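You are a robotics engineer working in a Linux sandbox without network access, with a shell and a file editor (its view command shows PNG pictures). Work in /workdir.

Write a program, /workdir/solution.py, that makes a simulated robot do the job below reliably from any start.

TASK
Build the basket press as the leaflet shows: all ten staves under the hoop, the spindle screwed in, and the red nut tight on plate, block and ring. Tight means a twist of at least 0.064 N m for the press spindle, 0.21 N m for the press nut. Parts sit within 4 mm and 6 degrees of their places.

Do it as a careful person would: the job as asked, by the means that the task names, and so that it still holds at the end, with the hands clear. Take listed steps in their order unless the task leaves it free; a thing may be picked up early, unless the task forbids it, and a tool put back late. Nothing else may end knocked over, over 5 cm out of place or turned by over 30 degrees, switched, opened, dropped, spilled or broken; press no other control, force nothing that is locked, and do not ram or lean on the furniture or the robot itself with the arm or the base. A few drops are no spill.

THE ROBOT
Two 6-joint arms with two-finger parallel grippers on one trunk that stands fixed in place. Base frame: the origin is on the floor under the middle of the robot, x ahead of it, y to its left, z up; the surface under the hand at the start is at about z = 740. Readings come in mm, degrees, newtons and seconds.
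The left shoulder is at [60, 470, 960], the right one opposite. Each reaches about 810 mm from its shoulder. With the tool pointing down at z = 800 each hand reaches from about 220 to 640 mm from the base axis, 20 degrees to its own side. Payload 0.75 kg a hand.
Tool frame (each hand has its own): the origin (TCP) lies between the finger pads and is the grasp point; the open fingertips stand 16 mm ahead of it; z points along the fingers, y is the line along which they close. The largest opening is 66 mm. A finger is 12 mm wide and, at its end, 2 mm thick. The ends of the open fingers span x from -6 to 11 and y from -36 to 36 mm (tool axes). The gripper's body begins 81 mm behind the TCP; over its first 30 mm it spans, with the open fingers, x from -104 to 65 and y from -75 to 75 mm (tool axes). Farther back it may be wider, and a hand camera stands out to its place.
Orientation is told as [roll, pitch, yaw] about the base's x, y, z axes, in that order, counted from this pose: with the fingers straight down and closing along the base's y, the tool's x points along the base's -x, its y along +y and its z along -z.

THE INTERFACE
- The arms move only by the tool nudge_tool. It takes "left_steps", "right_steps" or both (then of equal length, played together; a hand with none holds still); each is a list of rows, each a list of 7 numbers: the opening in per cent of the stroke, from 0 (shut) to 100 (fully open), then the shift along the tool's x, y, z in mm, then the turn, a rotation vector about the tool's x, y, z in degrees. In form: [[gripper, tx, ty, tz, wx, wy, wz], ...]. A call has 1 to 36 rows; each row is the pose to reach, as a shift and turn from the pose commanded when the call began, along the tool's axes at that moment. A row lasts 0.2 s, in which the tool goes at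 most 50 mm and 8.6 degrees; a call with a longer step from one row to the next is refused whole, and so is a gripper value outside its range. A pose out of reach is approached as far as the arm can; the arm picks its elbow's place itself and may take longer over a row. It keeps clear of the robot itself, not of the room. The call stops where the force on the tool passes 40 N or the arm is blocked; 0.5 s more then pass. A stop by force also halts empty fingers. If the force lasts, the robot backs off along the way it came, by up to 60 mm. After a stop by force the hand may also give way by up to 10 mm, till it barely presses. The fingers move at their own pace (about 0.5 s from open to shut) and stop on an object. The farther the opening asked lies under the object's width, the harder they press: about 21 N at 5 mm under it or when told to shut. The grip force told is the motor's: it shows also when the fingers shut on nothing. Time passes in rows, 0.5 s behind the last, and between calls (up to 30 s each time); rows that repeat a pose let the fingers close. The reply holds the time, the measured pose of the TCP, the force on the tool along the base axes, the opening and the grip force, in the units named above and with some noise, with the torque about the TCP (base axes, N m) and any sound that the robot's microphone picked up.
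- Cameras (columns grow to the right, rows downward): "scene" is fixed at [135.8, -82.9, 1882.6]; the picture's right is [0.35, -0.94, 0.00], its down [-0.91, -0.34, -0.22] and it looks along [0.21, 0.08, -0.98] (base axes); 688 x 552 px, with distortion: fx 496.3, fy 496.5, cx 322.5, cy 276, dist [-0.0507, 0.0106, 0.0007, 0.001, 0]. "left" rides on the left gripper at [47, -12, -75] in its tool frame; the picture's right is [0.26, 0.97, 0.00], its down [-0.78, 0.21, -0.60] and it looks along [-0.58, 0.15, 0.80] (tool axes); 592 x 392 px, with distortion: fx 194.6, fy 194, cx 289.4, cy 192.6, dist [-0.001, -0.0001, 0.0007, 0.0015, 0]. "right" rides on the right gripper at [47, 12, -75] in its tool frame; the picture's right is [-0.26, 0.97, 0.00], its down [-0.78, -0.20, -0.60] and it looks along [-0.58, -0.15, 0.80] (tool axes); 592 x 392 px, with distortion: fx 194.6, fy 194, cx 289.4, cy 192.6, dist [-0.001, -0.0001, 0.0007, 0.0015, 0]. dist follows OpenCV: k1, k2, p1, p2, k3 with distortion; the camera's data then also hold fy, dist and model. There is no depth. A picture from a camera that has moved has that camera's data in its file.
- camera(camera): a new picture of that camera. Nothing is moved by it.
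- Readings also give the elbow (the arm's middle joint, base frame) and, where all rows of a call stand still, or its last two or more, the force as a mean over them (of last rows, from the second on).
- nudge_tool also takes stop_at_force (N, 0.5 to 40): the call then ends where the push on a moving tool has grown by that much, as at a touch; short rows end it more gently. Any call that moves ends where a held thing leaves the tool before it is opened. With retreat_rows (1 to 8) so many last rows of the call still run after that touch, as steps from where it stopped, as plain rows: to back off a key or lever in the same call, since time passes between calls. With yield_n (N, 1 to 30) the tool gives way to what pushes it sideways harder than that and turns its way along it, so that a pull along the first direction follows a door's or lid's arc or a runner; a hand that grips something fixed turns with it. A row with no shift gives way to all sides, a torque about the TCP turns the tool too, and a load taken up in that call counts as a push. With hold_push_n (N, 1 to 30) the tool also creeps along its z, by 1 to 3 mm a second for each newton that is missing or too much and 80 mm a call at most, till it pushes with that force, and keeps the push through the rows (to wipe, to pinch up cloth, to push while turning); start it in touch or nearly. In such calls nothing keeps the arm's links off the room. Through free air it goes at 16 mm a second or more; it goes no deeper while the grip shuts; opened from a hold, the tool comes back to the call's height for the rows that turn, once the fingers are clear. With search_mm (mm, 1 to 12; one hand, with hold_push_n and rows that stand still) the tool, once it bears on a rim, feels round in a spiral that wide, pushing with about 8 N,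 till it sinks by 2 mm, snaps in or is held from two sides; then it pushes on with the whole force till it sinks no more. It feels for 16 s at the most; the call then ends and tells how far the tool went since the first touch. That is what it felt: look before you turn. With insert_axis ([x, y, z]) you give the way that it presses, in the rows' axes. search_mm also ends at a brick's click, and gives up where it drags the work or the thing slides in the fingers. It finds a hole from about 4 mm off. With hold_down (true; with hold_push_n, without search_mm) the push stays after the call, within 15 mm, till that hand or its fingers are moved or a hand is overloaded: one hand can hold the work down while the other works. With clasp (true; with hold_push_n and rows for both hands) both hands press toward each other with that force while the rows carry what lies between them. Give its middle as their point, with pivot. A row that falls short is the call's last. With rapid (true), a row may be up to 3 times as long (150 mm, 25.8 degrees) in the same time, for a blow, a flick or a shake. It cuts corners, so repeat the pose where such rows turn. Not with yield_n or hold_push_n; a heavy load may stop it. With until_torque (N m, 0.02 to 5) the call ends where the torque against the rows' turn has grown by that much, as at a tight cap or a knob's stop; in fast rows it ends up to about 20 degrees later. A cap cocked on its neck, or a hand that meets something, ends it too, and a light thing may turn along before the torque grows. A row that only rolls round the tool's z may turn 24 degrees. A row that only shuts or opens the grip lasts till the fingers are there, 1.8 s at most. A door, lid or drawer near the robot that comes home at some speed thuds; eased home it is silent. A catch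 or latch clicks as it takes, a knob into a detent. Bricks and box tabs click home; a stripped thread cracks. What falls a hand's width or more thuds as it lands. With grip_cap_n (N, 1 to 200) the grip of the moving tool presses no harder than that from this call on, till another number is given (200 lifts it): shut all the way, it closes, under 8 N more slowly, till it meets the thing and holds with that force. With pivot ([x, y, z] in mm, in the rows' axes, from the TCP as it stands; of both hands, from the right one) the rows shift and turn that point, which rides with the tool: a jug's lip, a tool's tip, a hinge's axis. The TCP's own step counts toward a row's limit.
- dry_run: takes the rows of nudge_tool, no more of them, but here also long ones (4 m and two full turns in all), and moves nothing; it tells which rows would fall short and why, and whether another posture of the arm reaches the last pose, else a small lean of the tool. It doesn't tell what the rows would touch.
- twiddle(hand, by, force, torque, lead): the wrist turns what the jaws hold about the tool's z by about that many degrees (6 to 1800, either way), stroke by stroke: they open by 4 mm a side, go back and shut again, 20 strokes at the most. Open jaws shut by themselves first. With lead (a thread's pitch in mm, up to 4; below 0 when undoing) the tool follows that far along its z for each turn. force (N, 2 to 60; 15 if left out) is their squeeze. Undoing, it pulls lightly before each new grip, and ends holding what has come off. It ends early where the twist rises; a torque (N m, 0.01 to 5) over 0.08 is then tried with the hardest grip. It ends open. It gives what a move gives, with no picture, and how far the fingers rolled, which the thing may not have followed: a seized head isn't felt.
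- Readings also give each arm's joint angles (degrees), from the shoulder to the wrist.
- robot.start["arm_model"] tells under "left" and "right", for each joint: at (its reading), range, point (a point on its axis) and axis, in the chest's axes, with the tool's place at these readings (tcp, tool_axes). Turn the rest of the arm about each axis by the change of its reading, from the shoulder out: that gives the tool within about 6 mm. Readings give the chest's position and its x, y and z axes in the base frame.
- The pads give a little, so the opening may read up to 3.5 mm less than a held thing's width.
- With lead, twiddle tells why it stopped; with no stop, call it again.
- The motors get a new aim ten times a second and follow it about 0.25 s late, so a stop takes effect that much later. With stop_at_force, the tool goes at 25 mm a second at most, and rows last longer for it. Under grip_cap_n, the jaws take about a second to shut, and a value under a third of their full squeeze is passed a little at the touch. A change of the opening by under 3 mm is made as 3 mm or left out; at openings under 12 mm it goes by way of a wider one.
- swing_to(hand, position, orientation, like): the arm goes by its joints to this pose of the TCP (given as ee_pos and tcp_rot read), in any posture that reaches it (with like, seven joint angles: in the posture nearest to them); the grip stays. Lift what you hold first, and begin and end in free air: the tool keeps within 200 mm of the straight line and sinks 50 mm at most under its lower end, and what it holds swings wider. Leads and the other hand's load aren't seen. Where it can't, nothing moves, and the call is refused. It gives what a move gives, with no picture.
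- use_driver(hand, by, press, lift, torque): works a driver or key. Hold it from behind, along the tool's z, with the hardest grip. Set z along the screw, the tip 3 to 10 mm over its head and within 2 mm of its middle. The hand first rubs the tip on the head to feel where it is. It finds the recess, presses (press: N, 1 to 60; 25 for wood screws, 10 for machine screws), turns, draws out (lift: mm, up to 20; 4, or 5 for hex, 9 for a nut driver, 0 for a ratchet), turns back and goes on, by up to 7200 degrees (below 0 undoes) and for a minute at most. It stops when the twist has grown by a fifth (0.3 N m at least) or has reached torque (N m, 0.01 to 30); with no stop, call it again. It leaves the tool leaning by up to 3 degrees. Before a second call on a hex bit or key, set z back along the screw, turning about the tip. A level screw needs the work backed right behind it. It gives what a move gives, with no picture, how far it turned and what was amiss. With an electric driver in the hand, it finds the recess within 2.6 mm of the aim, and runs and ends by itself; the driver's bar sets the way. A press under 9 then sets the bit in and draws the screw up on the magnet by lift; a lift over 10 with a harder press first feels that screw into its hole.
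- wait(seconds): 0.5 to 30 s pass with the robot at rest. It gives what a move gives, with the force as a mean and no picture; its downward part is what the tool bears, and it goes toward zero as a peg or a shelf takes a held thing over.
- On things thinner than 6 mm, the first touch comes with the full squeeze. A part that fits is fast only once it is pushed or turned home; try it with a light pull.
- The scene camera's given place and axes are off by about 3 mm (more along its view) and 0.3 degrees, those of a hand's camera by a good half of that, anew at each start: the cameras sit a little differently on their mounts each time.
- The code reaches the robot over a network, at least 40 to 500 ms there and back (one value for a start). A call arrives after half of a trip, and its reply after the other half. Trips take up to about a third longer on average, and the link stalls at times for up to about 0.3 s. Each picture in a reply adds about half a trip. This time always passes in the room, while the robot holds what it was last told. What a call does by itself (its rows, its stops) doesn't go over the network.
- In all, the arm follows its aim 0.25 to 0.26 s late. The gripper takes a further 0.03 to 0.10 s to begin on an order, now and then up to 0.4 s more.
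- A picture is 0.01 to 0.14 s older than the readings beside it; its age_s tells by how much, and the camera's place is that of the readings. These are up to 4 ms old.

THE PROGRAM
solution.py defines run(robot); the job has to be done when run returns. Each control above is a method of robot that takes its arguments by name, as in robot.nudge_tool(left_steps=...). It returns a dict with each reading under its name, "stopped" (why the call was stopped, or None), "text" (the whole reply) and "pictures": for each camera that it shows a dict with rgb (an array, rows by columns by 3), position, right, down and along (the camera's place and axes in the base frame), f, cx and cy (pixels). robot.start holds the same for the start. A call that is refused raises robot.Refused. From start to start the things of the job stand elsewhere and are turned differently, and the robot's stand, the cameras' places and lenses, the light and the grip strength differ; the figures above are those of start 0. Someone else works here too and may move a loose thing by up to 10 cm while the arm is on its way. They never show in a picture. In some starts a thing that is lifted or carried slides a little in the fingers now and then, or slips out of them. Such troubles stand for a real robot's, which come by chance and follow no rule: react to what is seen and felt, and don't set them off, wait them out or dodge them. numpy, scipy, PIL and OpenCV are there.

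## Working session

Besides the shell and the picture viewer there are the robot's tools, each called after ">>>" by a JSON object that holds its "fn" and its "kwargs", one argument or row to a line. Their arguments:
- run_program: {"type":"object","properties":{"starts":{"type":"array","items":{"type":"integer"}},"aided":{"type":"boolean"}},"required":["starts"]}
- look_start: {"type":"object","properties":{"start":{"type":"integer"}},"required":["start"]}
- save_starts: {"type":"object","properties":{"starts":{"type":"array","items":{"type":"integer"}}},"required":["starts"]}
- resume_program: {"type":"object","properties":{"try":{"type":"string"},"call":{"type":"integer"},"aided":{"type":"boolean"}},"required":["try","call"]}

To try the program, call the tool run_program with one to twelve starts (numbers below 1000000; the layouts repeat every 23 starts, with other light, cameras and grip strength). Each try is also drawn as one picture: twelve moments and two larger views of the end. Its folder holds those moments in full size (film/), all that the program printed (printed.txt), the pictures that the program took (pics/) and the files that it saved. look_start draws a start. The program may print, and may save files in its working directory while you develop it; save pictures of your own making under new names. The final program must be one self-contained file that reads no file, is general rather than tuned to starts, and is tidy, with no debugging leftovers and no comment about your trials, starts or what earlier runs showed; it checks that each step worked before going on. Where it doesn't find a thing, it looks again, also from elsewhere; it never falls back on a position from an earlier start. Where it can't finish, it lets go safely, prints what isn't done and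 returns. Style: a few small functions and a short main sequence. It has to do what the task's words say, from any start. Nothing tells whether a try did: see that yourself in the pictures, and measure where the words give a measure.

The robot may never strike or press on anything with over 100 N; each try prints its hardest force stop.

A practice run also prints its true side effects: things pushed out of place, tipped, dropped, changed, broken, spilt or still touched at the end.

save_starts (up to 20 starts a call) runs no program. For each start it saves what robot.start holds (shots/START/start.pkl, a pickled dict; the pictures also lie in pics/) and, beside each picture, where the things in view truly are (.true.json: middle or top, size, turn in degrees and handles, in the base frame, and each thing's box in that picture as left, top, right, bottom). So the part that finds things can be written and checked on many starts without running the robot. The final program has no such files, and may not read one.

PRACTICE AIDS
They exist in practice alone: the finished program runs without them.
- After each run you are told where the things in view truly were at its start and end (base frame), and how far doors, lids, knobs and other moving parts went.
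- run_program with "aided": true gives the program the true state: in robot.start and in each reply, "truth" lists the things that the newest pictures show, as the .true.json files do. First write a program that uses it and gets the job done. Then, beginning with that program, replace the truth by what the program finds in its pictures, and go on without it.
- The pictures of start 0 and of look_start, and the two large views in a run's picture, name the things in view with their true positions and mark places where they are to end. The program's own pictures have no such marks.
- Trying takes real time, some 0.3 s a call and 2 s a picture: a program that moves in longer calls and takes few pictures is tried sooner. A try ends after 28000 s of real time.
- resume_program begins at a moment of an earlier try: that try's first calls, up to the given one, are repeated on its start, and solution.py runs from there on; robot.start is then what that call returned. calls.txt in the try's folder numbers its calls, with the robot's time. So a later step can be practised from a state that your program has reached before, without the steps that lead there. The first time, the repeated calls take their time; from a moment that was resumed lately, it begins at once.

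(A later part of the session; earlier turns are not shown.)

```bash
cd /workdir; wc -l src/*; cat src/a_geometry.py src/b_models.py
```

```text
   223 src/a_geometry.py
    84 src/b_models.py
   364 src/c_vision.py
   184 src/d_robot.py
   273 src/e_plan.py
    56 src/e_travel.py
    98 src/f_fallen.py
   158 src/f_survey.py
   240 src/g_handle.py
    89 src/g_install.py
    92 src/g_recover.py
   156 src/h_screw.py
   101 src/i_main.py
  2118 total
"""Builds the basket press: ten staves, hoop, spindle, plate, block, ring and nut.

Every part has a small solid model. A Kalman filter fits the models' edges to the
pictures and so learns both where things are and how each arm errs. A planner picks
hand, grip and path against the same models. Units: mm, radians, newtons.
"""
from collections import defaultdict, namedtuple
from contextlib import suppress
from functools import lru_cache
from itertools import islice, pairwise, product

import cv2
import numpy as np
from numpy import cos, pi, radians, sin
from numpy.linalg import norm
from scipy.fft import fft2, ifft2
from scipy.ndimage import gaussian_filter
from scipy.spatial import ConvexHull
from scipy.spatial.transform import Rotation

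# ---------------------------------------------------------------- poses and kinematics

UP = np.array([0, 0, 1.])
DOWNWARD = np.diag([-1., 1, -1])
SHOULDER = {'left': np.array([60., 470, 960]), 'right': np.array([60., -470, 960])}
JOINT_SIGN = {'left': np.array([-1., 1, 1, -1, 1, -1]), 'right': np.ones(6)}
JOINT_AXIS = [2, 1, 1, 2, 1, 2]
JOINT_OFFSET = [(0, 0, 0), (0, 0, 0), (59.55, 0, 300), (0, 0, 200), (0, 0, 100), (0, 0, 105)]
JOINT_LOW, JOINT_HIGH = radians([-120, -80, 26, -150, 10, -162]), radians([120, 67, 160, 150, 120, 162])
HAND_LENGTH = 199.75


def rot(axis, angle):
    c, s = cos(angle), sin(angle)
    return np.array([[[1, 0, 0], [0, c, -s], [0, s, c]], [[c, 0, s], [0, 1, 0], [-s, 0, c]],
                     [[c, -s, 0], [s, c, 0], [0, 0, 1]]][axis], float)


def pose(R=None, p=(0, 0, 0)):
    T = np.eye(4)
    T[:3, 3] = p
    if R is not None:
        T[:3, :3] = R
    return T


def flat(x, y, z, yaw=0.):
    return pose(rot(2, yaw), (x, y, z))


def twist(x):
    return pose(cv2.Rodrigues(np.array(x[3:], float))[0], x[:3])


def inv(T):
    return pose(T[:3, :3].T, -T[:3, :3].T @ T[:3, 3])


def tf(T, points):
    return np.asarray(points) @ T[:3, :3].T + T[:3, 3]


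def shifted(T, by):
    return pose(T[:3, :3], T[:3, 3] + by)


def rotvec(R):
    return Rotation.from_matrix(R).as_rotvec()


def unit(v):
    return v / norm(v)


def heading(v):
    return np.arctan2(v[1], v[0])


def blend(A, B, s):
    turn = twist(np.r_[0, 0, 0, s * rotvec(A[:3, :3].T @ B[:3, :3])])
    return shifted(A @ turn, s * (B[:3, 3] - A[:3, 3]))


def leaning(azimuth, tilt, roll=0.):
    """Tool axes for fingers that lean by tilt from straight down toward azimuth."""
    return rot(2, azimuth) @ rot(1, -tilt) @ DOWNWARD @ rot(2, roll)


def frames(side, q):
    """The six joint frames and, last, the tool frame."""
    out = [pose(p=SHOULDER[side])]
    for axis, offset, angle in zip(JOINT_AXIS, JOINT_OFFSET, q):
        out.append(out[-1] @ pose(rot(axis, angle), offset))
    return out[1:] + [out[-1] @ pose(p=(0, 0, HAND_LENGTH - 105))]


def fk(side, q):
    return frames(side, q)[-1]


def jacobian(side, q, point=None):
    chain = frames(side, q)
    point = chain[-1][:3, 3] if point is None else point
    axes = np.array([f[:3, a] for f, a in zip(chain, JOINT_AXIS)])
    return np.c_[np.cross(axes, point - np.array([f[:3, 3] for f in chain[:6]])), axes].T


def ik(side, T):
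    """Joint angles for a tool pose, with elbow up and wrist bent forward; None if out of reach."""
    wrist = T[:3, 3] - HAND_LENGTH * T[:3, 2] - SHOULDER[side]
    upper, kink = norm(JOINT_OFFSET[2]), np.arctan2(JOINT_OFFSET[2][0], 300)
    c = (wrist @ wrist - upper ** 2 - 300 ** 2) / (600 * upper)
    if abs(c) > 1:
        return None
    bend = np.arccos(c)
    lift = np.arctan2(norm(wrist[:2]), wrist[2]) - np.arctan2(300 * sin(bend), upper + 300 * c) - kink
    M = (rot(2, heading(wrist)) @ rot(1, lift + bend + kink)).T @ T[:3, :3]
    return np.array([heading(wrist), lift, bend + kink, heading(M[:, 2]), np.arccos(np.clip(M[2, 2], -1, 1)),
                     np.arctan2(M[2, 1], -M[2, 0])])


def gravity_load(side, q):
    """The torque of the arm's weight on each joint, in units of hand weight times metres."""
    chain = frames(side, q)
    load = np.zeros(6)
    for joints, centre, mass in ((2, chain[2][:3, 3], .87), (4, chain[4][:3, 3], 1.73), (6, tf(chain[5], (-21, 0, 0)), 1)):
        for j in range(joints):
            lever, axis = centre - chain[j][:3, 3], chain[j][:3, JOINT_AXIS[j]]
            load[j] += mass * (lever[0] * axis[1] - lever[1] * axis[0]) / 1000
    return load


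# ---------------------------------------------------------------- solids

def line_points(a, b, spacing):
    return np.linspace(a, b, int(norm(np.subtract(b, a)) / spacing) + 2)


def circle_points(radius, z, n):
    a = np.linspace(0, 2 * pi, n + 1)
    return np.c_[radius * cos(a), radius * sin(a), np.full(n + 1, z)]


class Hull:
    """A convex solid. Its edges are polylines that may show in a picture."""

    def __init__(self, corners, edges=()):
        hull = ConvexHull(corners)
        self.planes, self.lines = np.unique(hull.equations.round(5), axis=0), list(edges)
        ends = [hull.points[np.intersect1d(hull.simplices[i], hull.simplices[j])]
                for i, around in enumerate(hull.neighbors) for j in around
                if i < j and hull.equations[i, :3] @ hull.equations[j, :3] < .9999]
        self.cloud = np.vstack([line_points(a, b, 5) for a, b in ends])

    def distance(self, points):
        return (points @ self.planes[:, :3].T + self.planes[:, 3]).max(1)

    def hides(self, eye, points, pad):
        rate = (points - eye) @ self.planes[:, :3].T + 1e-9
        t = (pad - self.planes[:, :3] @ eye - self.planes[:, 3]) / rate
        return np.where(rate < 0, t, 0).max(1).clip(0) < np.where(rate > 0, t, 1).min(1).clip(None, 1)

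    def edges(self, eye):
        return self.lines


def box(xs, ys, zs, bevel=None, T=np.eye(4)):
    """A box; with a bevel given, its edges are looked for in pictures, that far inside."""
    edges = []
    if bevel is not None:
        inner = tf(T, list(product(*[(a + bevel, b - bevel) for a, b in (xs, ys, zs)])))
        edges = [inner[[i, i + step]] for step in (1, 2, 4) for i in range(8) if not i & step]
    return Hull(tf(T, list(product(xs, ys, zs))), edges)


class Tube:
    """A cylinder along the z of T, with a bore. Rims are its circles (radius, z) that show."""

    def __init__(self, radius, bottom, top, bore=0., rims=None, sides=True, T=np.eye(4)):
        self.radius, self.bottom, self.top, self.bore, self.sides = radius, bottom, top, bore, sides
        self.T, self.back = T, inv(T)
        radii = [radius, bore] if bore else [radius]
        self.rims = list(product(radii, (bottom, top))) if rims is None else rims
        levels = np.linspace(bottom, top, int((top - bottom) / 12) + 2)
        self.cloud = tf(T, np.vstack([circle_points(r, z, int(r) + 6) for r in radii for z in levels]))

    def distance(self, points):
        x, y, z = tf(self.back, points).T
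        r = np.hypot(x, y)
        return np.max([r - self.radius, (self.bore or -1e3) - r, z - self.top, self.bottom - z], axis=0)

    def hides(self, eye, points, pad):
        eye = tf(self.back, eye)
        d = tf(self.back, points) - eye + 1e-9
        a, b = (d[:, :2] ** 2).sum(1), d[:, :2] @ eye[:2]
        root = np.sqrt((b * b - a * (eye[:2] @ eye[:2] - (self.radius + pad) ** 2)).clip(0))
        low, high = np.sort([(z - eye[2]) / d[:, 2] for z in (self.bottom - pad, self.top + pad)], axis=0)
        t0, t1 = np.maximum(low, (-b - root) / a).clip(0), np.minimum(high, (-b + root) / a).clip(None, 1)
        widest = np.maximum(*[norm(eye[:2] + t[:, None] * d[:, :2], axis=1) for t in (t0, t1)])
        return (t0 < t1) & (widest > self.bore - pad)

    def edges(self, eye):
        eye = tf(self.back, eye)
        lines = [circle_points(r, z, 72) for r, z in self.rims]
        if self.sides and norm(eye[:2]) > self.radius:
            spread = np.arccos(self.radius / norm(eye[:2]))
            for a in heading(eye) + np.array([spread, -spread]):
                lines.append([(self.radius * cos(a), self.radius * sin(a), z) for z in (self.bottom, self.top)])
        return [tf(self.T, line) for line in lines]


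class Body:
    """Solids that move as one."""

    def __init__(self, *solids):
        self.solids = solids
        self.cloud = np.vstack([s.cloud for s in solids])
        self.low, self.high = self.cloud.min(0), self.cloud.max(0)
        self.middle, self.radius = (self.low + self.high) / 2, norm(self.high - self.low) / 2

    def distance(self, points, limit):
        points = points[((points > self.low - limit) & (points < self.high + limit)).all(1)]
        return min(limit, *(s.distance(points).min() for s in self.solids)) if len(points) else limit
# ---------------------------------------------------------------- the parts (origin: middle of the foot)

TABLE = 740.
FLOOR, COLLAR = 42., 60.          # heights above the table of the base's floor and of its pocket mouths
POCKET_RADIUS = 56.6
POCKETS = [flat(0, 0, 0, radians(a)) @ flat(POCKET_RADIUS, 0, FLOOR, pi / 2) for a in range(0, 360, 36)]
SLOTS = [flat(x, y, 10) for y in (-40, 40) for x in (-84, -42, 0, 42, 84)]


def outline(xs, ys, z, T=np.eye(4)):
    corners = tf(T, [(xs[0], ys[0], z), (xs[1], ys[0], z), (xs[1], ys[1], z), (xs[0], ys[1], z)])
    return [corners[[i - 1, i]] for i in range(4)]


def base_body():
    marks = outline((-85.5, -72.1), (-27.9, 27.9), FLOOR)
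    for pocket in POCKETS:
        marks += outline((-15.07, 15.07), (-6.45, 6.45), COLLAR - FLOOR, pocket)
    return Body(Tube(92, 0, FLOOR, rims=[(5, FLOOR)], sides=False),
                Tube(100, 30, 58.5, 94.2, rims=[(100, 58.5), (94.2, 58.5)], sides=False),
                Tube(69, FLOOR, COLLAR, 47.5, rims=[], sides=False),
                Hull(list(product((-118, -90), (-5, 5), (33, 51))), marks),
                *[box((85, 110), (-13, 13), (0, 10), T=flat(0, 0, 0, radians(a))) for a in (0, 120, 240)])


def rack_body():
    dividers = [[(x + d, y - 5.8, 28), (x + d, y + 5.8, 28)] for x, d, y in product((-63, -21, 21, 63), (-6, 6), (-40, 40))]
    return Body(Hull(list(product((-112, 112), (-65, 65), (0, 9))), dividers), box((-112, 112), (-65, 65), (0, 10), 0),
                *[box((-107.5, 107.5), (y - 4.1, y + 4.1), (10, 28), 0) for y in (-50, -30, 30, 50)])


def stave_body():
    loops = [outline((-14 + d, 14 - d), (-5 + d, 5 - d), z) for d, z in ((2.3, 0), (.15, 2.8), (.15, 97.2), (2.3, 100))]
    uprights = [np.array([low[0], high[0]]) for low, high in zip(loops[1], loops[2])]
    return Body(Hull(np.vstack(sum(loops, [])), sum(loops, uprights)))


def nut_body():
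    across = pose(rot(1, pi / 2), (0, 0, 17.5))
    wings = [Tube(5, a, b, rims=[], T=across) for a, b in ((-40, -15), (15, 40))]
    balls = [Tube(7.3, a, b, rims=[], sides=False, T=across) for a, b in ((-53, -39), (39, 53))]
    return Body(Tube(15, 0, 26, 7, rims=[(14.7, .3), (15, 24.5), (13.6, 26), (7, 26)]), *wings, *balls)


def leaflet_body(left=208):
    face = np.array([(0, left, 0), (0, -208, 0), (145, -208, 265), (145, left, 265)])
    return Body(Hull(np.r_[face, face * (0, 1, 0) + (200, 0, 0)], [face[[i - 1, i]] for i in range(4)]))


BODIES = {
    'base': base_body(),
    'leaflet': leaflet_body(),
    'rack': rack_body(),
    'stave': stave_body(),
    'hoop': Body(Tube(68.2, 0, 19, 64.5, rims=[(68.1, 0), (68.1, 19)]), Tube(68.2, 15, 19, 52.4, rims=[(52.4, 19)], sides=False)),
    'holder': Body(box((-31.5, 31.5), (-31.5, 31.5), (0, 6), 0), Tube(19.5, 6, 40, 8.5, rims=[(19.5, 6), (19.5, 40), (8.5, 40)])),
    'spindle': Body(Tube(4, 0, 9, rims=[(4, 0)]), Tube(6.85, 9, 72, rims=[(6.85, 9)]), Tube(6.6, 72, 142, rims=[]),
                    Tube(5, 142, 146, rims=[(4.5, 146)], sides=False)),
    'plate': Body(Tube(46, 0, 12, 7.5, rims=[(46, 0), (46, 12)]), Tube(20.8, 12, 88, 7.5, rims=[(20.8, 12), (20.8, 86), (18.8, 88), (7.3, 88)])),
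    'block': Body(Tube(26, 0, 22, 7.6, rims=[(25.6, .3), (25.4, 21.6), (8.3, 21.6)])),
    'ring': Body(Tube(18, 0, 10, 7.8, rims=[(17.8, .2), (17.6, 9.8), (9.8, 10), (7.8, 1)])),
    'nut': nut_body(),
}

# ---------------------------------------------------------------- the robot's shape

PAD, TIP = (-4, 10), 16           # the ends of the fingers along the tool's x and z
FINGER = np.array([*product(PAD, (0, 2.5), [TIP + .5]), (21, 2, -38), (21, 19, -38), *product((-23, 24), (2, 26), [-57])])
PALM = Body(box((-28, 28), (-78, 78), (-102, -69)), box((-109, -25), (-27, 27), (-135, -77)),
            box((25, 69), (-34, 34), (-108, -68)), box((-32, 32), (-40, 40), (-225, -100)))
FOREARM = Body(box((-32, 32), (-36, 36), (-20, 300)))
UPPER_ARM = Body(box((-35, 75), (-45, 45), (0, 330)))


@lru_cache(None)
def fingers(opening):
    knuckle = np.array(list(product((-25, 29), (2, 27), (-70, -48))))
    return Body(*[Hull((part + (0, opening / 2, 0)) * (1, s, 1)) for part in (FINGER, knuckle) for s in (1, -1)])


def arm_bodies(side, q, opening, tool=None):
    chain = frames(side, q)
    tool = chain[-1] if tool is None else tool
    return [(fingers(round(opening)), tool), (PALM, tool), (FOREARM, chain[2]), (UPPER_ARM, chain[1])]
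```

```bash
cd /workdir; cat src/c_vision.py
```

```text
# ---------------------------------------------------------------- what is known, and how well

NOWHERE = flat(5000, 0, TABLE)

# How far things may be off: mm along x, y, z, and degrees about them.
ON_TABLE, IN_HAND = (2.5, 2.5, .1, .05, .05, 2), (1.2, .3, 1.2, .5, 1.5, .5)
IN_SEAT = defaultdict(lambda: (.4, .4, .1, .2, .2, .3), stave=(.3, .3, .1, .8, .3, .4), hoop=(2, 2, .1, .2, .2, .3))


def adjoint(T):
    """Turns a small motion given in the frame T into one about the base's origin."""
    R = T[:3, :3]
    return np.block([[R, np.cross(T[:3, 3], R.T).T], [np.zeros((3, 3)), R]])


class Belief:
    """Mean and covariance of all the small errors."""

    def __init__(self):
        self.x, self.P = np.zeros(0), np.zeros((0, 0))

    def add(self, size):
        self.x, self.P = np.pad(self.x, (0, size)), np.pad(self.P, (0, size))
        return np.arange(len(self.x) - size, len(self.x))

    def fade(self, index, sigma, keep=0.):
        """Keeps only that share of what was known of these errors."""
        factor = np.ones(len(self.x))
        factor[index] = keep
        self.x, self.P = self.x * factor, self.P * np.outer(factor, factor)
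        self.loosen(index, np.sqrt(1 - keep ** 2) * sigma)

    def loosen(self, index, sigma):
        self.P = self.P.copy()
        self.P[index, index] += np.square(sigma)


class Frame:
    """A pose that is known up to a small error, alone or riding on a parent."""

    def __init__(self, belief):
        self.belief, self.index = belief, belief.add(6)
        self.parent = self.pivot = self.rest = None

    def put(self, T, sigma, parent=None, pivot=None):
        """Sets the pose within the parent; sigma (mm, degrees) counts in the frame pivot."""
        self.parent, self.pivot = parent, T if pivot is None else pivot
        self.rest = inv(self.pivot) @ T
        self.belief.fade(self.index, np.r_[sigma[:3], radians(sigma[3:])])

    def local(self):
        return self.pivot @ twist(self.belief.x[self.index]) @ self.rest

    def pose(self):
        return self.parent.pose() @ self.local() if self.parent else self.local()

    def motion(self):
        """How this frame moves with each error."""
        M = self.parent.motion() if self.parent else np.zeros((6, len(self.belief.x)))
        M[:, self.index] += adjoint(self.pose() @ inv(self.rest))
        return M


class Thing(Frame):
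    """Something on the table, in a hand, or standing by its depth in a parent thing."""

    def __init__(self, belief, kind):
        super().__init__(belief)
        self.kind, self.body, self.depth, self.lost_at = kind, BODIES[kind], 0., None

    def middle(self):
        return tf(self.pose(), self.body.middle)

    def upright(self):
        return abs(self.pose()[2, 2]) > .98

    def loosen(self, scale):
        """Allows for its having moved a little in the ways that its support lets it."""
        sigma = IN_HAND if isinstance(self.parent, Linkage) else IN_SEAT[self.kind] if self.parent else ON_TABLE
        self.belief.loosen(self.index, scale * np.r_[sigma[:3], radians(sigma[3:])])


class Linkage:
    """Where a hand truly is: joints have offsets, bend under load and have play."""
    SIGMA = radians([.4, .5, .6, 1.2, 2, 1.5, .2, .3, 8, 8, 25, .4, .4, .4])
    STRAY = np.r_[.5, .5, .5, radians([.25, .25, .3])]

    def __init__(self, belief, side, q):
        self.belief, self.side, self.q = belief, side, q
        self.index, self.stray = belief.add(14), belief.add(6)
        belief.fade(self.index, self.SIGMA)
        belief.fade(self.stray, self.STRAY)

    def note(self, q):
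        self.belief.fade(self.stray, self.STRAY, np.exp(-norm(q - self.q) / .8))
        self.q = q

    def loosen(self, scale):
        """Allows for the hand having moved within the wrist's play."""
        self.belief.loosen(self.stray, scale * self.STRAY)

    def doubt(self, q):
        """How unsure the hand's place is at these readings."""
        A = (jacobian(self.side, q) * np.c_[[1, 1, 1, 100, 100, 100]]) @ self.basis(q)
        return np.trace(A @ self.belief.P[np.ix_(self.index, self.index)] @ A.T) ** .5

    def basis(self, q):
        load = gravity_load(self.side, q)
        return np.c_[np.eye(6), np.diag(load)[:, 1:], np.diag(np.tanh(load / [1, 1, 1, .01, .01, .004]))[:, 3:]]

    def pose(self, q=None):
        q, x = self.q if q is None else q, self.belief.x
        wrist = pose(p=(0, 0, -HAND_LENGTH))
        return fk(self.side, q + self.basis(q) @ x[self.index]) @ wrist @ twist(x[self.stray]) @ inv(wrist)

    def motion(self):
        M = np.zeros((6, len(self.belief.x)))
        M[:, self.index] = jacobian(self.side, self.q, np.zeros(3)) @ self.basis(self.q)
        M[:, self.stray] = adjoint(self.pose() @ pose(p=(0, 0, -HAND_LENGTH)))
        return M

    def solve(self, T):
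        """The joint readings at which the tool truly stands at T, or None."""
        q = ik(self.side, T @ inv(self.pose()) @ fk(self.side, self.q))
        q = ik(self.side, T) if q is None else q
        for _ in range(2):
            if q is not None:
                q = ik(self.side, T @ inv(self.pose(q)) @ fk(self.side, q))
        return q if q is not None and (q > JOINT_LOW).all() and (q < JOINT_HIGH).all() else None


# ---------------------------------------------------------------- pictures

def camera_pose(picture):
    axes = np.array([picture['right'], picture['down'], picture['along']]).T
    return pose(Rotation.from_matrix(axes).as_matrix(), picture['position'])


Fit = namedtuple('Fit', 'share count surprise uv normal offset found owner eye')


class View:
    """One picture, with the frame of its camera, the things about, and each arm's joints and opening."""

    def __init__(self, picture, camera, things, stances):
        self.picture, self.camera, self.things, self.stances = picture, camera, things, stances
        self.last, self.tag = None, picture.get('tag', ('s', 0))  #dbg
        self.image = cv2.GaussianBlur(picture['rgb'].astype(np.float32), (0, 0), .6)

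    def eye(self):
        link = self.camera.parent
        return link.pose(self.stances[link][0]) @ self.camera.local() if link else self.camera.pose()

    def occluders(self):
        found = [(thing.body, thing.pose(), thing) for thing in self.things]
        for link, (q, opening) in self.stances.items():
            bodies = arm_bodies(link.side, q, opening, link.pose(q))
            found += [(body, T, link) for body, T in bodies[:1 if link is self.camera.parent else None]]
        return found

    def project(self, points, C):
        p, local = self.picture, tf(inv(C), points)
        x, y = (np.where(local[..., 2] > 1, local[..., i] / np.maximum(local[..., 2], 1), 9) for i in (0, 1))
        k1, k2, p1, p2, _ = p['dist']
        r = np.minimum(x * x + y * y, 4)
        radial = 1 + k1 * r + k2 * r * r
        return np.stack([p['f'] * (x * radial + 2 * p1 * x * y + p2 * (r + 2 * x * x)) + p['cx'],
                         p['fy'] * (y * radial + p1 * (r + 2 * y * y) + 2 * p2 * x * y) + p['cy']], -1)

    def rays(self, uv):
        """The directions, in the camera's frame, in which these pixels look."""
        p = self.picture
        lens = np.array([[p['f'], 0, p['cx']], [0, p['fy'], p['cy']], [0, 0, 1]])
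        return np.c_[cv2.undistortPoints(uv[:, None], lens, np.array(p['dist']))[:, 0], np.ones(len(uv))]

    def inside(self, uv, margin=3):
        return ((uv > margin) & (uv < np.array(self.image.shape[1::-1]) - 1 - margin)).all(-1)

    def sample(self, uv, image=None):
        maps = uv.reshape(len(uv), -1, 2).astype(np.float32)
        image = self.image if image is None else image
        return cv2.remap(image, maps, None, cv2.INTER_CUBIC, borderMode=cv2.BORDER_REPLICATE).reshape(*uv.shape[:-1], -1)

    def pieces(self, body, T, C, length=7):
        """Short pieces of the edges that the body doesn't hide itself: three points each, in its frame."""
        eye, out = tf(inv(T), C[:3, 3]), [np.zeros((0, 3, 3))]
        for line in (line for solid in body.solids for line in solid.edges(eye)):
            line = np.linspace(*line, 13) if len(line) == 2 else line
            uv = self.project(tf(T, line), C)
            shown = self.inside(uv, -60)
            run = np.cumsum([0, *norm(np.diff(uv, axis=0), axis=1) * (shown[1:] & shown[:-1])])
            if run[-1] > 2:
                n = int(np.clip(run[-1] / length + .5, 1, 60))
                at = (np.arange(n)[:, None] + .5) / n * run[-1] + np.array([-.28, 0, .28]) * min(run[-1] / n, 10)
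                out.append(np.stack([np.interp(at, run, line[:, i]) for i in range(3)], -1))
        out = np.vstack(out)
        return out[~np.any([s.hides(eye, out[:, 1], -.6) for s in body.solids], axis=0)]

    def in_sight(self, points, C, screens):
        eye, seen = C[:3, 3], self.inside(self.project(points, C))
        for body, T, owner in screens:
            ray, to = points - eye, tf(T, body.middle) - eye
            along = (ray @ to / (ray * ray).sum(1)).clip(0, 1)
            near = seen & (norm(along[:, None] * ray - to, axis=1) < body.radius + 2)
            if near.any():
                pad = .8 if isinstance(owner, Linkage) else -.3
                hidden = [s.hides(tf(inv(T), eye), tf(inv(T), points[near]), pad) for s in body.solids]
                seen[near] = ~np.any(hidden, axis=0)
        return seen

    def visible(self, thing, C, screens):
        """The middles and the pixels of the thing's pieces that nothing hides."""
        T = thing.pose()
        points = tf(T, self.pieces(thing.body, T, C))
        uv = self.project(points, C)
        length = norm(uv[:, 2] - uv[:, 0], axis=1)
        keep = self.in_sight(points[:, 1], C, [s for s in screens if s[2] is not thing]) & (length < 10)
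        return points[keep, 1], uv[keep]

    def edgelets(self, things):
        """Pixels, normals, sensitivity to every error, scale (px per mm) and owner of the visible pieces."""
        C, moved, screens, out = self.camera.pose(), self.camera.motion(), self.occluders(), []
        for k, thing in enumerate(things):
            middle, uv = self.visible(thing, C, screens)
            normal = (uv[:, 2] - uv[:, 0])[:, ::-1] * [1, -1]
            normal /= norm(normal, axis=1, keepdims=True)
            pull = ((self.project(middle[:, None] + .01 * np.eye(3), C) - uv[:, 1:2]) * normal[:, None]).sum(2) / .01
            H = np.c_[pull, np.cross(middle, pull)] @ (thing.motion() - moved)
            out.append((uv, normal, H, norm(pull, axis=1), np.full(len(uv), k)))
        return [np.concatenate(column) for column in zip(*out)]

    def contrast(self, uv, normal, reach):
        """Offsets across each piece, and the colour step there as a multiple of the least that counts."""
        s = np.arange(-reach - .5, reach + .6, .5)
        colour = self.sample(uv[:, :, None] + s[:, None] * normal[:, None, None]).mean(1)
        return s[1:-1], norm(colour[:, 2:] - colour[:, :-2], axis=2) / (3 + .025 * colour[:, 1:-1].mean(2))

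    def search(self, uv, normal, A, rng):
        """The errors, in units of sigma, under which the most pieces fall on edges."""
        power, V = np.linalg.eigh(A.T @ A / len(A))
        wide = power > max([.06, *power[-9:-8]])
        if not wide.any():
            return np.zeros(A.shape[1])
        B, V = A @ V[:, wide], V[:, wide].T
        reach = int(np.clip(3.5 * np.percentile(norm(B, axis=1), 90), 3, 40))
        step = self.contrast(uv, normal, reach)[1]
        step = step / (step + 2.5)
        step = (step - cv2.blur(step, (17, 1))).astype(np.float32)
        rows, pixel = np.arange(len(A)), 1 / np.sqrt(power[wide])
        swarm = np.r_[np.zeros((1, len(V))), rng.normal(size=(2500, len(V))) * 1.3]
        for blur, kept in ((1.2, 60), (1, 30), (.7, 15), (.4, 8), (.2, 1)):
            at = np.rint(2 * (swarm @ B.T + reach)).astype(int).clip(0, 4 * reach)
            score = cv2.GaussianBlur(step, (11, 1), 2 * blur)[rows, at].sum(1) - .2 * (swarm ** 2).sum(1)
            best = swarm[np.argsort(-score)[:kept]]
            jitter = np.minimum(pixel * 1.2 * blur, .5)
            swarm = np.r_[best, best[rng.integers(kept, size=700)] + rng.normal(size=(700, len(V))) * jitter]
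        return best[0] @ V

    def peaks(self, uv, normal):
        """For each piece the offset and strength of the nearest edge."""
        s, step = self.contrast(uv, normal, 3)
        before, here, after = step[:, :-2], step[:, 1:-1], step[:, 2:]
        merit = np.where((here >= before) & (here > after), np.sqrt(here) * np.exp(-s[1:-1] ** 2 / 3), 0)
        rows, i = np.arange(len(uv)), merit.argmax(1)
        a, b, c = before[rows, i], here[rows, i], after[rows, i]
        return s[i + 1] + (.25 * (c - a) / np.maximum(2 * b - a - c, 1e-6)).clip(-.3, .3), b * (merit[rows, i] > 0)

    def fit(self, things, least=.5, commit=True):
        """Fits the things' edges. Returns the share of them found, and learns from them if that is enough."""
        link = self.camera.parent
        if link is None:
            return self.adjust(things, least, commit)
        now = link.q
        link.note(self.stances[link][0])
        share = self.adjust(things, least, commit)
        link.note(now)
        return share

    def adjust(self, things, least, commit):
        belief = self.camera.belief
        self.last = None  #dbg
        start, rng = belief.x, np.random.default_rng(0)
        uv, normal, H, scale, owner = self.edgelets(things)
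        if len(uv) < 6:
            return None
        used = np.flatnonzero(abs(H).max(0) > 1e-6)
        values, vectors = np.linalg.eigh(belief.P[np.ix_(used, used)] * np.outer(*[abs(H[:, used]).max(0)] * 2))
        vectors, values = vectors[:, values > 1e-6], values[values > 1e-6]
        root = belief.P[:, used] @ (abs(H[:, used]).max(0)[:, None] * vectors / np.sqrt(values))
        z = self.search(uv, normal, H @ root, rng)
        for _ in range(3):
            belief.x = start + root @ z
            uv, normal, H, scale, owner = self.edgelets(things)
            if len(uv) < 6:
                belief.x = start
                return None
            offset, strength = self.peaks(uv, normal)
            A, left, spread = H @ root, offset, np.hypot(.3, .2 * scale)
            wanted = offset + A @ z
            for _ in range(4):
                weight = strength ** 2 / (strength ** 2 + 3) / (1 + (left / (1.5 * spread)) ** 2) ** 2 / (1.5 * spread) ** 2
                information = np.eye(len(z)) + A.T @ (weight[:, None] * A)
                z = np.linalg.solve(information, A.T @ (weight * wanted))
                left = wanted - A @ z
        found = (strength > 1) & (abs(left) < 2 * spread)
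        self.last = Fit(found.mean(), found.sum(), norm(z), uv[:, 1], normal, offset, found, owner, self.camera.pose())
        belief.x = start
        if found.mean() >= least and commit:
            belief.x = start + root @ z
            belief.P = belief.P - root @ (np.eye(len(z)) - np.linalg.inv(information)) @ root.T
        return found.mean()


def fit_all(views, things, least=.5):
    """Fits the things in several pictures, the clearest first. Returns the share of their edges found."""
    if len(views) > 2:
        trials = [(view.last.count * share ** 3, view) for view in views if (share := view.fit(things, commit=False))]
        views = [view for _, view in sorted(trials, key=lambda trial: -trial[0])]
    found = [view.last.found for view in views if view.fit(things, least) is not None]
    return sum(map(sum, found)) / (sum(map(len, found)) + 5)


def refit(views, things, loose):
    """As fit_all, but takes the loose frames to have moved where that explains clearly more edges."""
    belief, best = things[0].belief, (-1,)
    x, P = belief.x, belief.P
    tried = []  #dbg
    for scale in (0, 2, 5) if loose else (0,):
        belief.x, belief.P = x, P
        for frame in loose:
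            frame.loosen(scale)
        share = fit_all(views, things)
        tried.append('%.2f' % share)  #dbg
        if share > best[0] + .08:
            best = share, belief.x, belief.P
            tried[-1] += '*'  #dbg
        if best[0] > (.55 if scale else .72):
            break
    share, belief.x, belief.P = best
    say('    fit', things[0].kind, len(things), *tried, *[v.last and '%s%d:%.2f/%d' % (v.tag[0][0], v.tag[1], v.last.share, len(v.last.found)) for v in views])  #dbg
    return share


def guess(views, thing, places, enough=.72):
    """Tries the thing at each place (the arguments of put) and leaves it at the first of those that fit best.

    Returns the share of its edges found there.
    """
    belief, best = thing.belief, (-1, (NOWHERE, ON_TABLE), thing.belief.x, thing.belief.P)
    x, P = best[2:]
    tried = []  #dbg
    for place in places:
        belief.x, belief.P = x, P
        thing.put(*place)
        share = fit_all(views, [thing])
        tried.append('%.2f' % share + '*' * int(share > best[0] + .05))  #dbg
        if share > best[0] + .05:
            best = share, place, belief.x, belief.P
        if share > enough:
            break
    thing.put(*best[1])
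    belief.x, belief.P = best[2:]
    say('    guess', thing.kind, *tried)  #dbg
    return best[0]
```

```bash
cd /workdir; cat src/d_robot.py
```

```text
# ---------------------------------------------------------------- the robot

OPEN, EMPTY = 66., 4.             # the widest opening, and one that holds nothing


class Trouble(Exception):
    """A step did not go as planned."""


def sag(side, q):
    """How far each joint hangs off its command, and the half width of its friction band around that."""
    middle = radians(gravity_load(side, q) * [0, .79, .52, 4.3, 3.3, 8])
    return middle, radians([.16, .27, .38, .18, .3, .18]) + [0, .5 * abs(middle[1]), 0, 0, 0, 0]


class Arm:
    """Commands one arm so that its soft joints come to rest at the readings that are wanted."""

    def __init__(self, cell, side):
        self.cell, self.side, self.held, self.opening = cell, side, None, OPEN
        start = cell.robot.start
        self.link = Linkage(cell.belief, side, np.zeros(6))
        self.read(start)
        self.mount = inv(self.told(start)) @ camera_pose(start['pictures'][side])
        self.camera = Frame(cell.belief)
        self.camera.put(self.mount, (1, 1, 1.5, .12, .12, .12), self.link)
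        self.guess_aim()

    @property
    def q(self):
        return self.link.q

    def told(self, reply):
        turn = Rotation.from_euler('xyz', reply[self.side + '_tcp_rot'], degrees=True)
        return pose(turn.as_matrix() @ DOWNWARD, reply[self.side + '_ee_pos'])

    def read(self, reply):
        """Takes in the readings; the tool's pose sharpens the rounded joint angles."""
        q = radians(np.delete(reply[self.side + '_joint angles'], 2)) * JOINT_SIGN[self.side]
        T, F = self.told(reply), fk(self.side, q)
        weight = np.r_[[1 / 130] * 3, 1, 1, 1]
        A, miss = jacobian(self.side, q) * weight[:, None], np.r_[T[:3, 3] - F[:3, 3], rotvec(T[:3, :3] @ F[:3, :3].T)]
        self.link.note(q + np.linalg.solve(A.T @ A + np.eye(6), A.T @ (miss * weight)))
        self.width, self.force = reply[self.side + '_gripper_width'], np.array(reply[self.side + '_contact_force'])
        self.torque = reply[self.side + '_wrist_torque']

    def guess_aim(self):
        self.aim, self.play = self.q - sag(self.side, self.q)[0], np.zeros(6)

    def send(self, poses):
        """Commands these poses in turn."""
        for i in range(0, len(poses), 36):
            rows = [inv(fk(self.side, self.aim)) @ T for T in poses[i:i + 36]]
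            rows = [[self.opening / OPEN * 100, *T[:3, 3].tolist(), *np.degrees(rotvec(T[:3, :3])).round(5).tolist()]
                    for T in rows]
            reply = self.cell.nudge(self.side, rows)
            self.aim = ik(self.side, poses[i + len(rows) - 1])
            if self.aim is None or reply['stopped'] or 'out of reach' in reply['text']:
                self.guess_aim()
            if self.held and self.width < EMPTY:
                raise Trouble(f'the {self.held.kind} slipped from the fingers')
            if reply['stopped']:
                raise Trouble(reply['stopped'])

    def grip(self, opening):
        self.opening = min(opening, OPEN)
        self.send([fk(self.side, self.aim)] * 3)

    def shift(self, by):
        """Shifts the command alone, to take back a push."""
        if norm(by) > 2:
            self.send([shifted(fk(self.side, self.aim), by)])

    def follow(self, path):
        """Passes these joint readings, each joint led by its friction in the way that it moves."""
        before, play, poses = self.q, self.play, [fk(self.side, self.aim)]
        for last, q in zip([before, *path], path):
            middle, band = sag(self.side, q)
            play = np.clip(play + 10 * (q - last), -band, band)
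            A, B = poses[-1], fk(self.side, q - middle + play)
            n = int(max(norm(B[:3, 3] - A[:3, 3]) / 45, norm(rotvec(A[:3, :3].T @ B[:3, :3])) / .14)) + 1
            poses += [blend(A, B, (i + 1) / n) for i in range(n)]
        self.send(poses[1:])
        self.play = np.where(abs(self.q - before) > .008, play, np.clip(self.aim + middle - self.q, -band, band))

    def trace(self, poses):
        """Takes the tool through these true poses."""
        path = [self.link.solve(T) for T in poses]
        if any(q is None for q in path):
            raise Trouble(f'a place is out of the {self.side} arm\'s reach')
        self.follow(path)

    def line(self, T, step=10):
        A = self.link.pose()
        n = int(max(norm(T[:3, 3] - A[:3, 3]) / step, norm(rotvec(A[:3, :3].T @ T[:3, :3])) / .06)) + 1
        self.trace([blend(A, T, (i + 1) / n) for i in range(n)])

    def slide(self, point, shift):
        """Moves a point that rides with the hand by a small shift, without turning the command."""
        before, aim, play, rng = self.q, self.aim, self.play, np.random.default_rng(0)
        effect = jacobian(self.side, before, point)[:3]
        cause, band = np.linalg.inv(jacobian(self.side, aim))[:, :3], sag(self.side, before)[1]
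        poses, gone = [fk(self.side, aim)], np.zeros(3)
        for move in np.linspace(gone, shift, int(norm(shift) / 3) + 3)[1:]:
            best = want = move - gone
            for spread in (6, 3, 1.5, .7, .3, .1):
                shifts = np.r_[[best, 0 * best], best + rng.normal(size=(300, 3)) * spread]
                led = shifts @ cause.T + play
                result = (led - np.clip(led, -band, band)) @ effect.T
                i = ((((result - want) * [1, 1, .4]) ** 2).sum(1) + .002 * ((shifts - want) ** 2).sum(1)).argmin()
                best = shifts[i]
            gone, play = gone + result[i], np.clip(led[i], -band, band)
            poses.append(shifted(poses[-1], best))
        self.send(poses[1:])
        moved, led = self.q - before, self.aim - aim
        self.play = np.where((abs(moved) > .0015) & (moved * led > 0), np.sign(moved) * band,
                             np.clip(self.play + led - moved, -band, band))

    def settle(self, point, goal, tolerance=.5):
        """Brings a point, given in the tool's frame, to the goal, going by the readings."""
        for _ in range(3):
            at = tf(self.link.pose(), point)
            if norm((goal - at) * [1, 1, .4]) > tolerance:
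                self.slide(at, goal - at)


class Cell:
    """The robot, the things on its table, and what is known about them."""

    def __init__(self, robot):
        self.robot, self.belief, self.things, self.fitted, self.fences = robot, Belief(), [], [], []
        self.arms = [Arm(self, side) for side in SHOULDER]
        self.overhead = Frame(self.belief)
        self.overhead.put(camera_pose(robot.start['pictures']['scene']), (2.5, 2.5, 5, .25, .25, .25))
        self.work, self.failed_grips, self.rng = None, [], np.random.default_rng(0)
        for kind in ('base', 'leaflet', 'rack', 'hoop', 'plate', 'nut', 'holder', 'block', 'ring'):
            self.add(kind)
        for slot in SLOTS:
            self.add('stave', self.the('rack'), slot, 18)
        self.add('spindle', self.the('holder'), flat(0, 0, 6), 34)

    def other(self, arm):
        return self.arms[arm is self.arms[0]]

    def add(self, kind, parent=None, local=NOWHERE, depth=0.):
        """A new thing: far away until it is found, or in its place in a parent."""
        thing = Thing(self.belief, kind)
        thing.put(local, np.multiply(IN_SEAT[kind], .5), parent)
        thing.depth = depth
        self.things.append(thing)

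    def every(self, kind):
        return [thing for thing in self.things if thing.kind == kind]

    def the(self, kind):
        return self.every(kind)[0]

    def kit(self, thing):
        return [thing] + [t for t in self.things if t.parent is thing]

    def standing(self):
        return [t for t in self.things if not isinstance(t.parent, Linkage)]

    def landmarks(self):
        return [t for t in self.standing() if t.kind != 'leaflet']

    def nudge(self, side, rows):
        try:
            reply = self.robot.nudge_tool(**{side + '_steps': rows})
        except self.robot.Refused as refusal:
            raise Trouble(f'a move was refused: {refusal}') from refusal
        for arm in self.arms:
            arm.read(reply)
        return reply

    def view(self, arm=None, picture=None):
        """A new picture from that arm's camera, or from the scene camera."""
        if picture is None:
            name = arm.side if arm else 'scene'
            picture = self.robot.camera(camera=name)['pictures'][name]
            q = ik(arm.side, camera_pose(picture) @ inv(arm.mount)) if arm else None
            if q is not None and abs(q - arm.q).max() < .1:
                arm.link.note(q)
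        return View(picture, arm.camera if arm else self.overhead, self.things, {a.link: (a.q, a.width) for a in self.arms})
```

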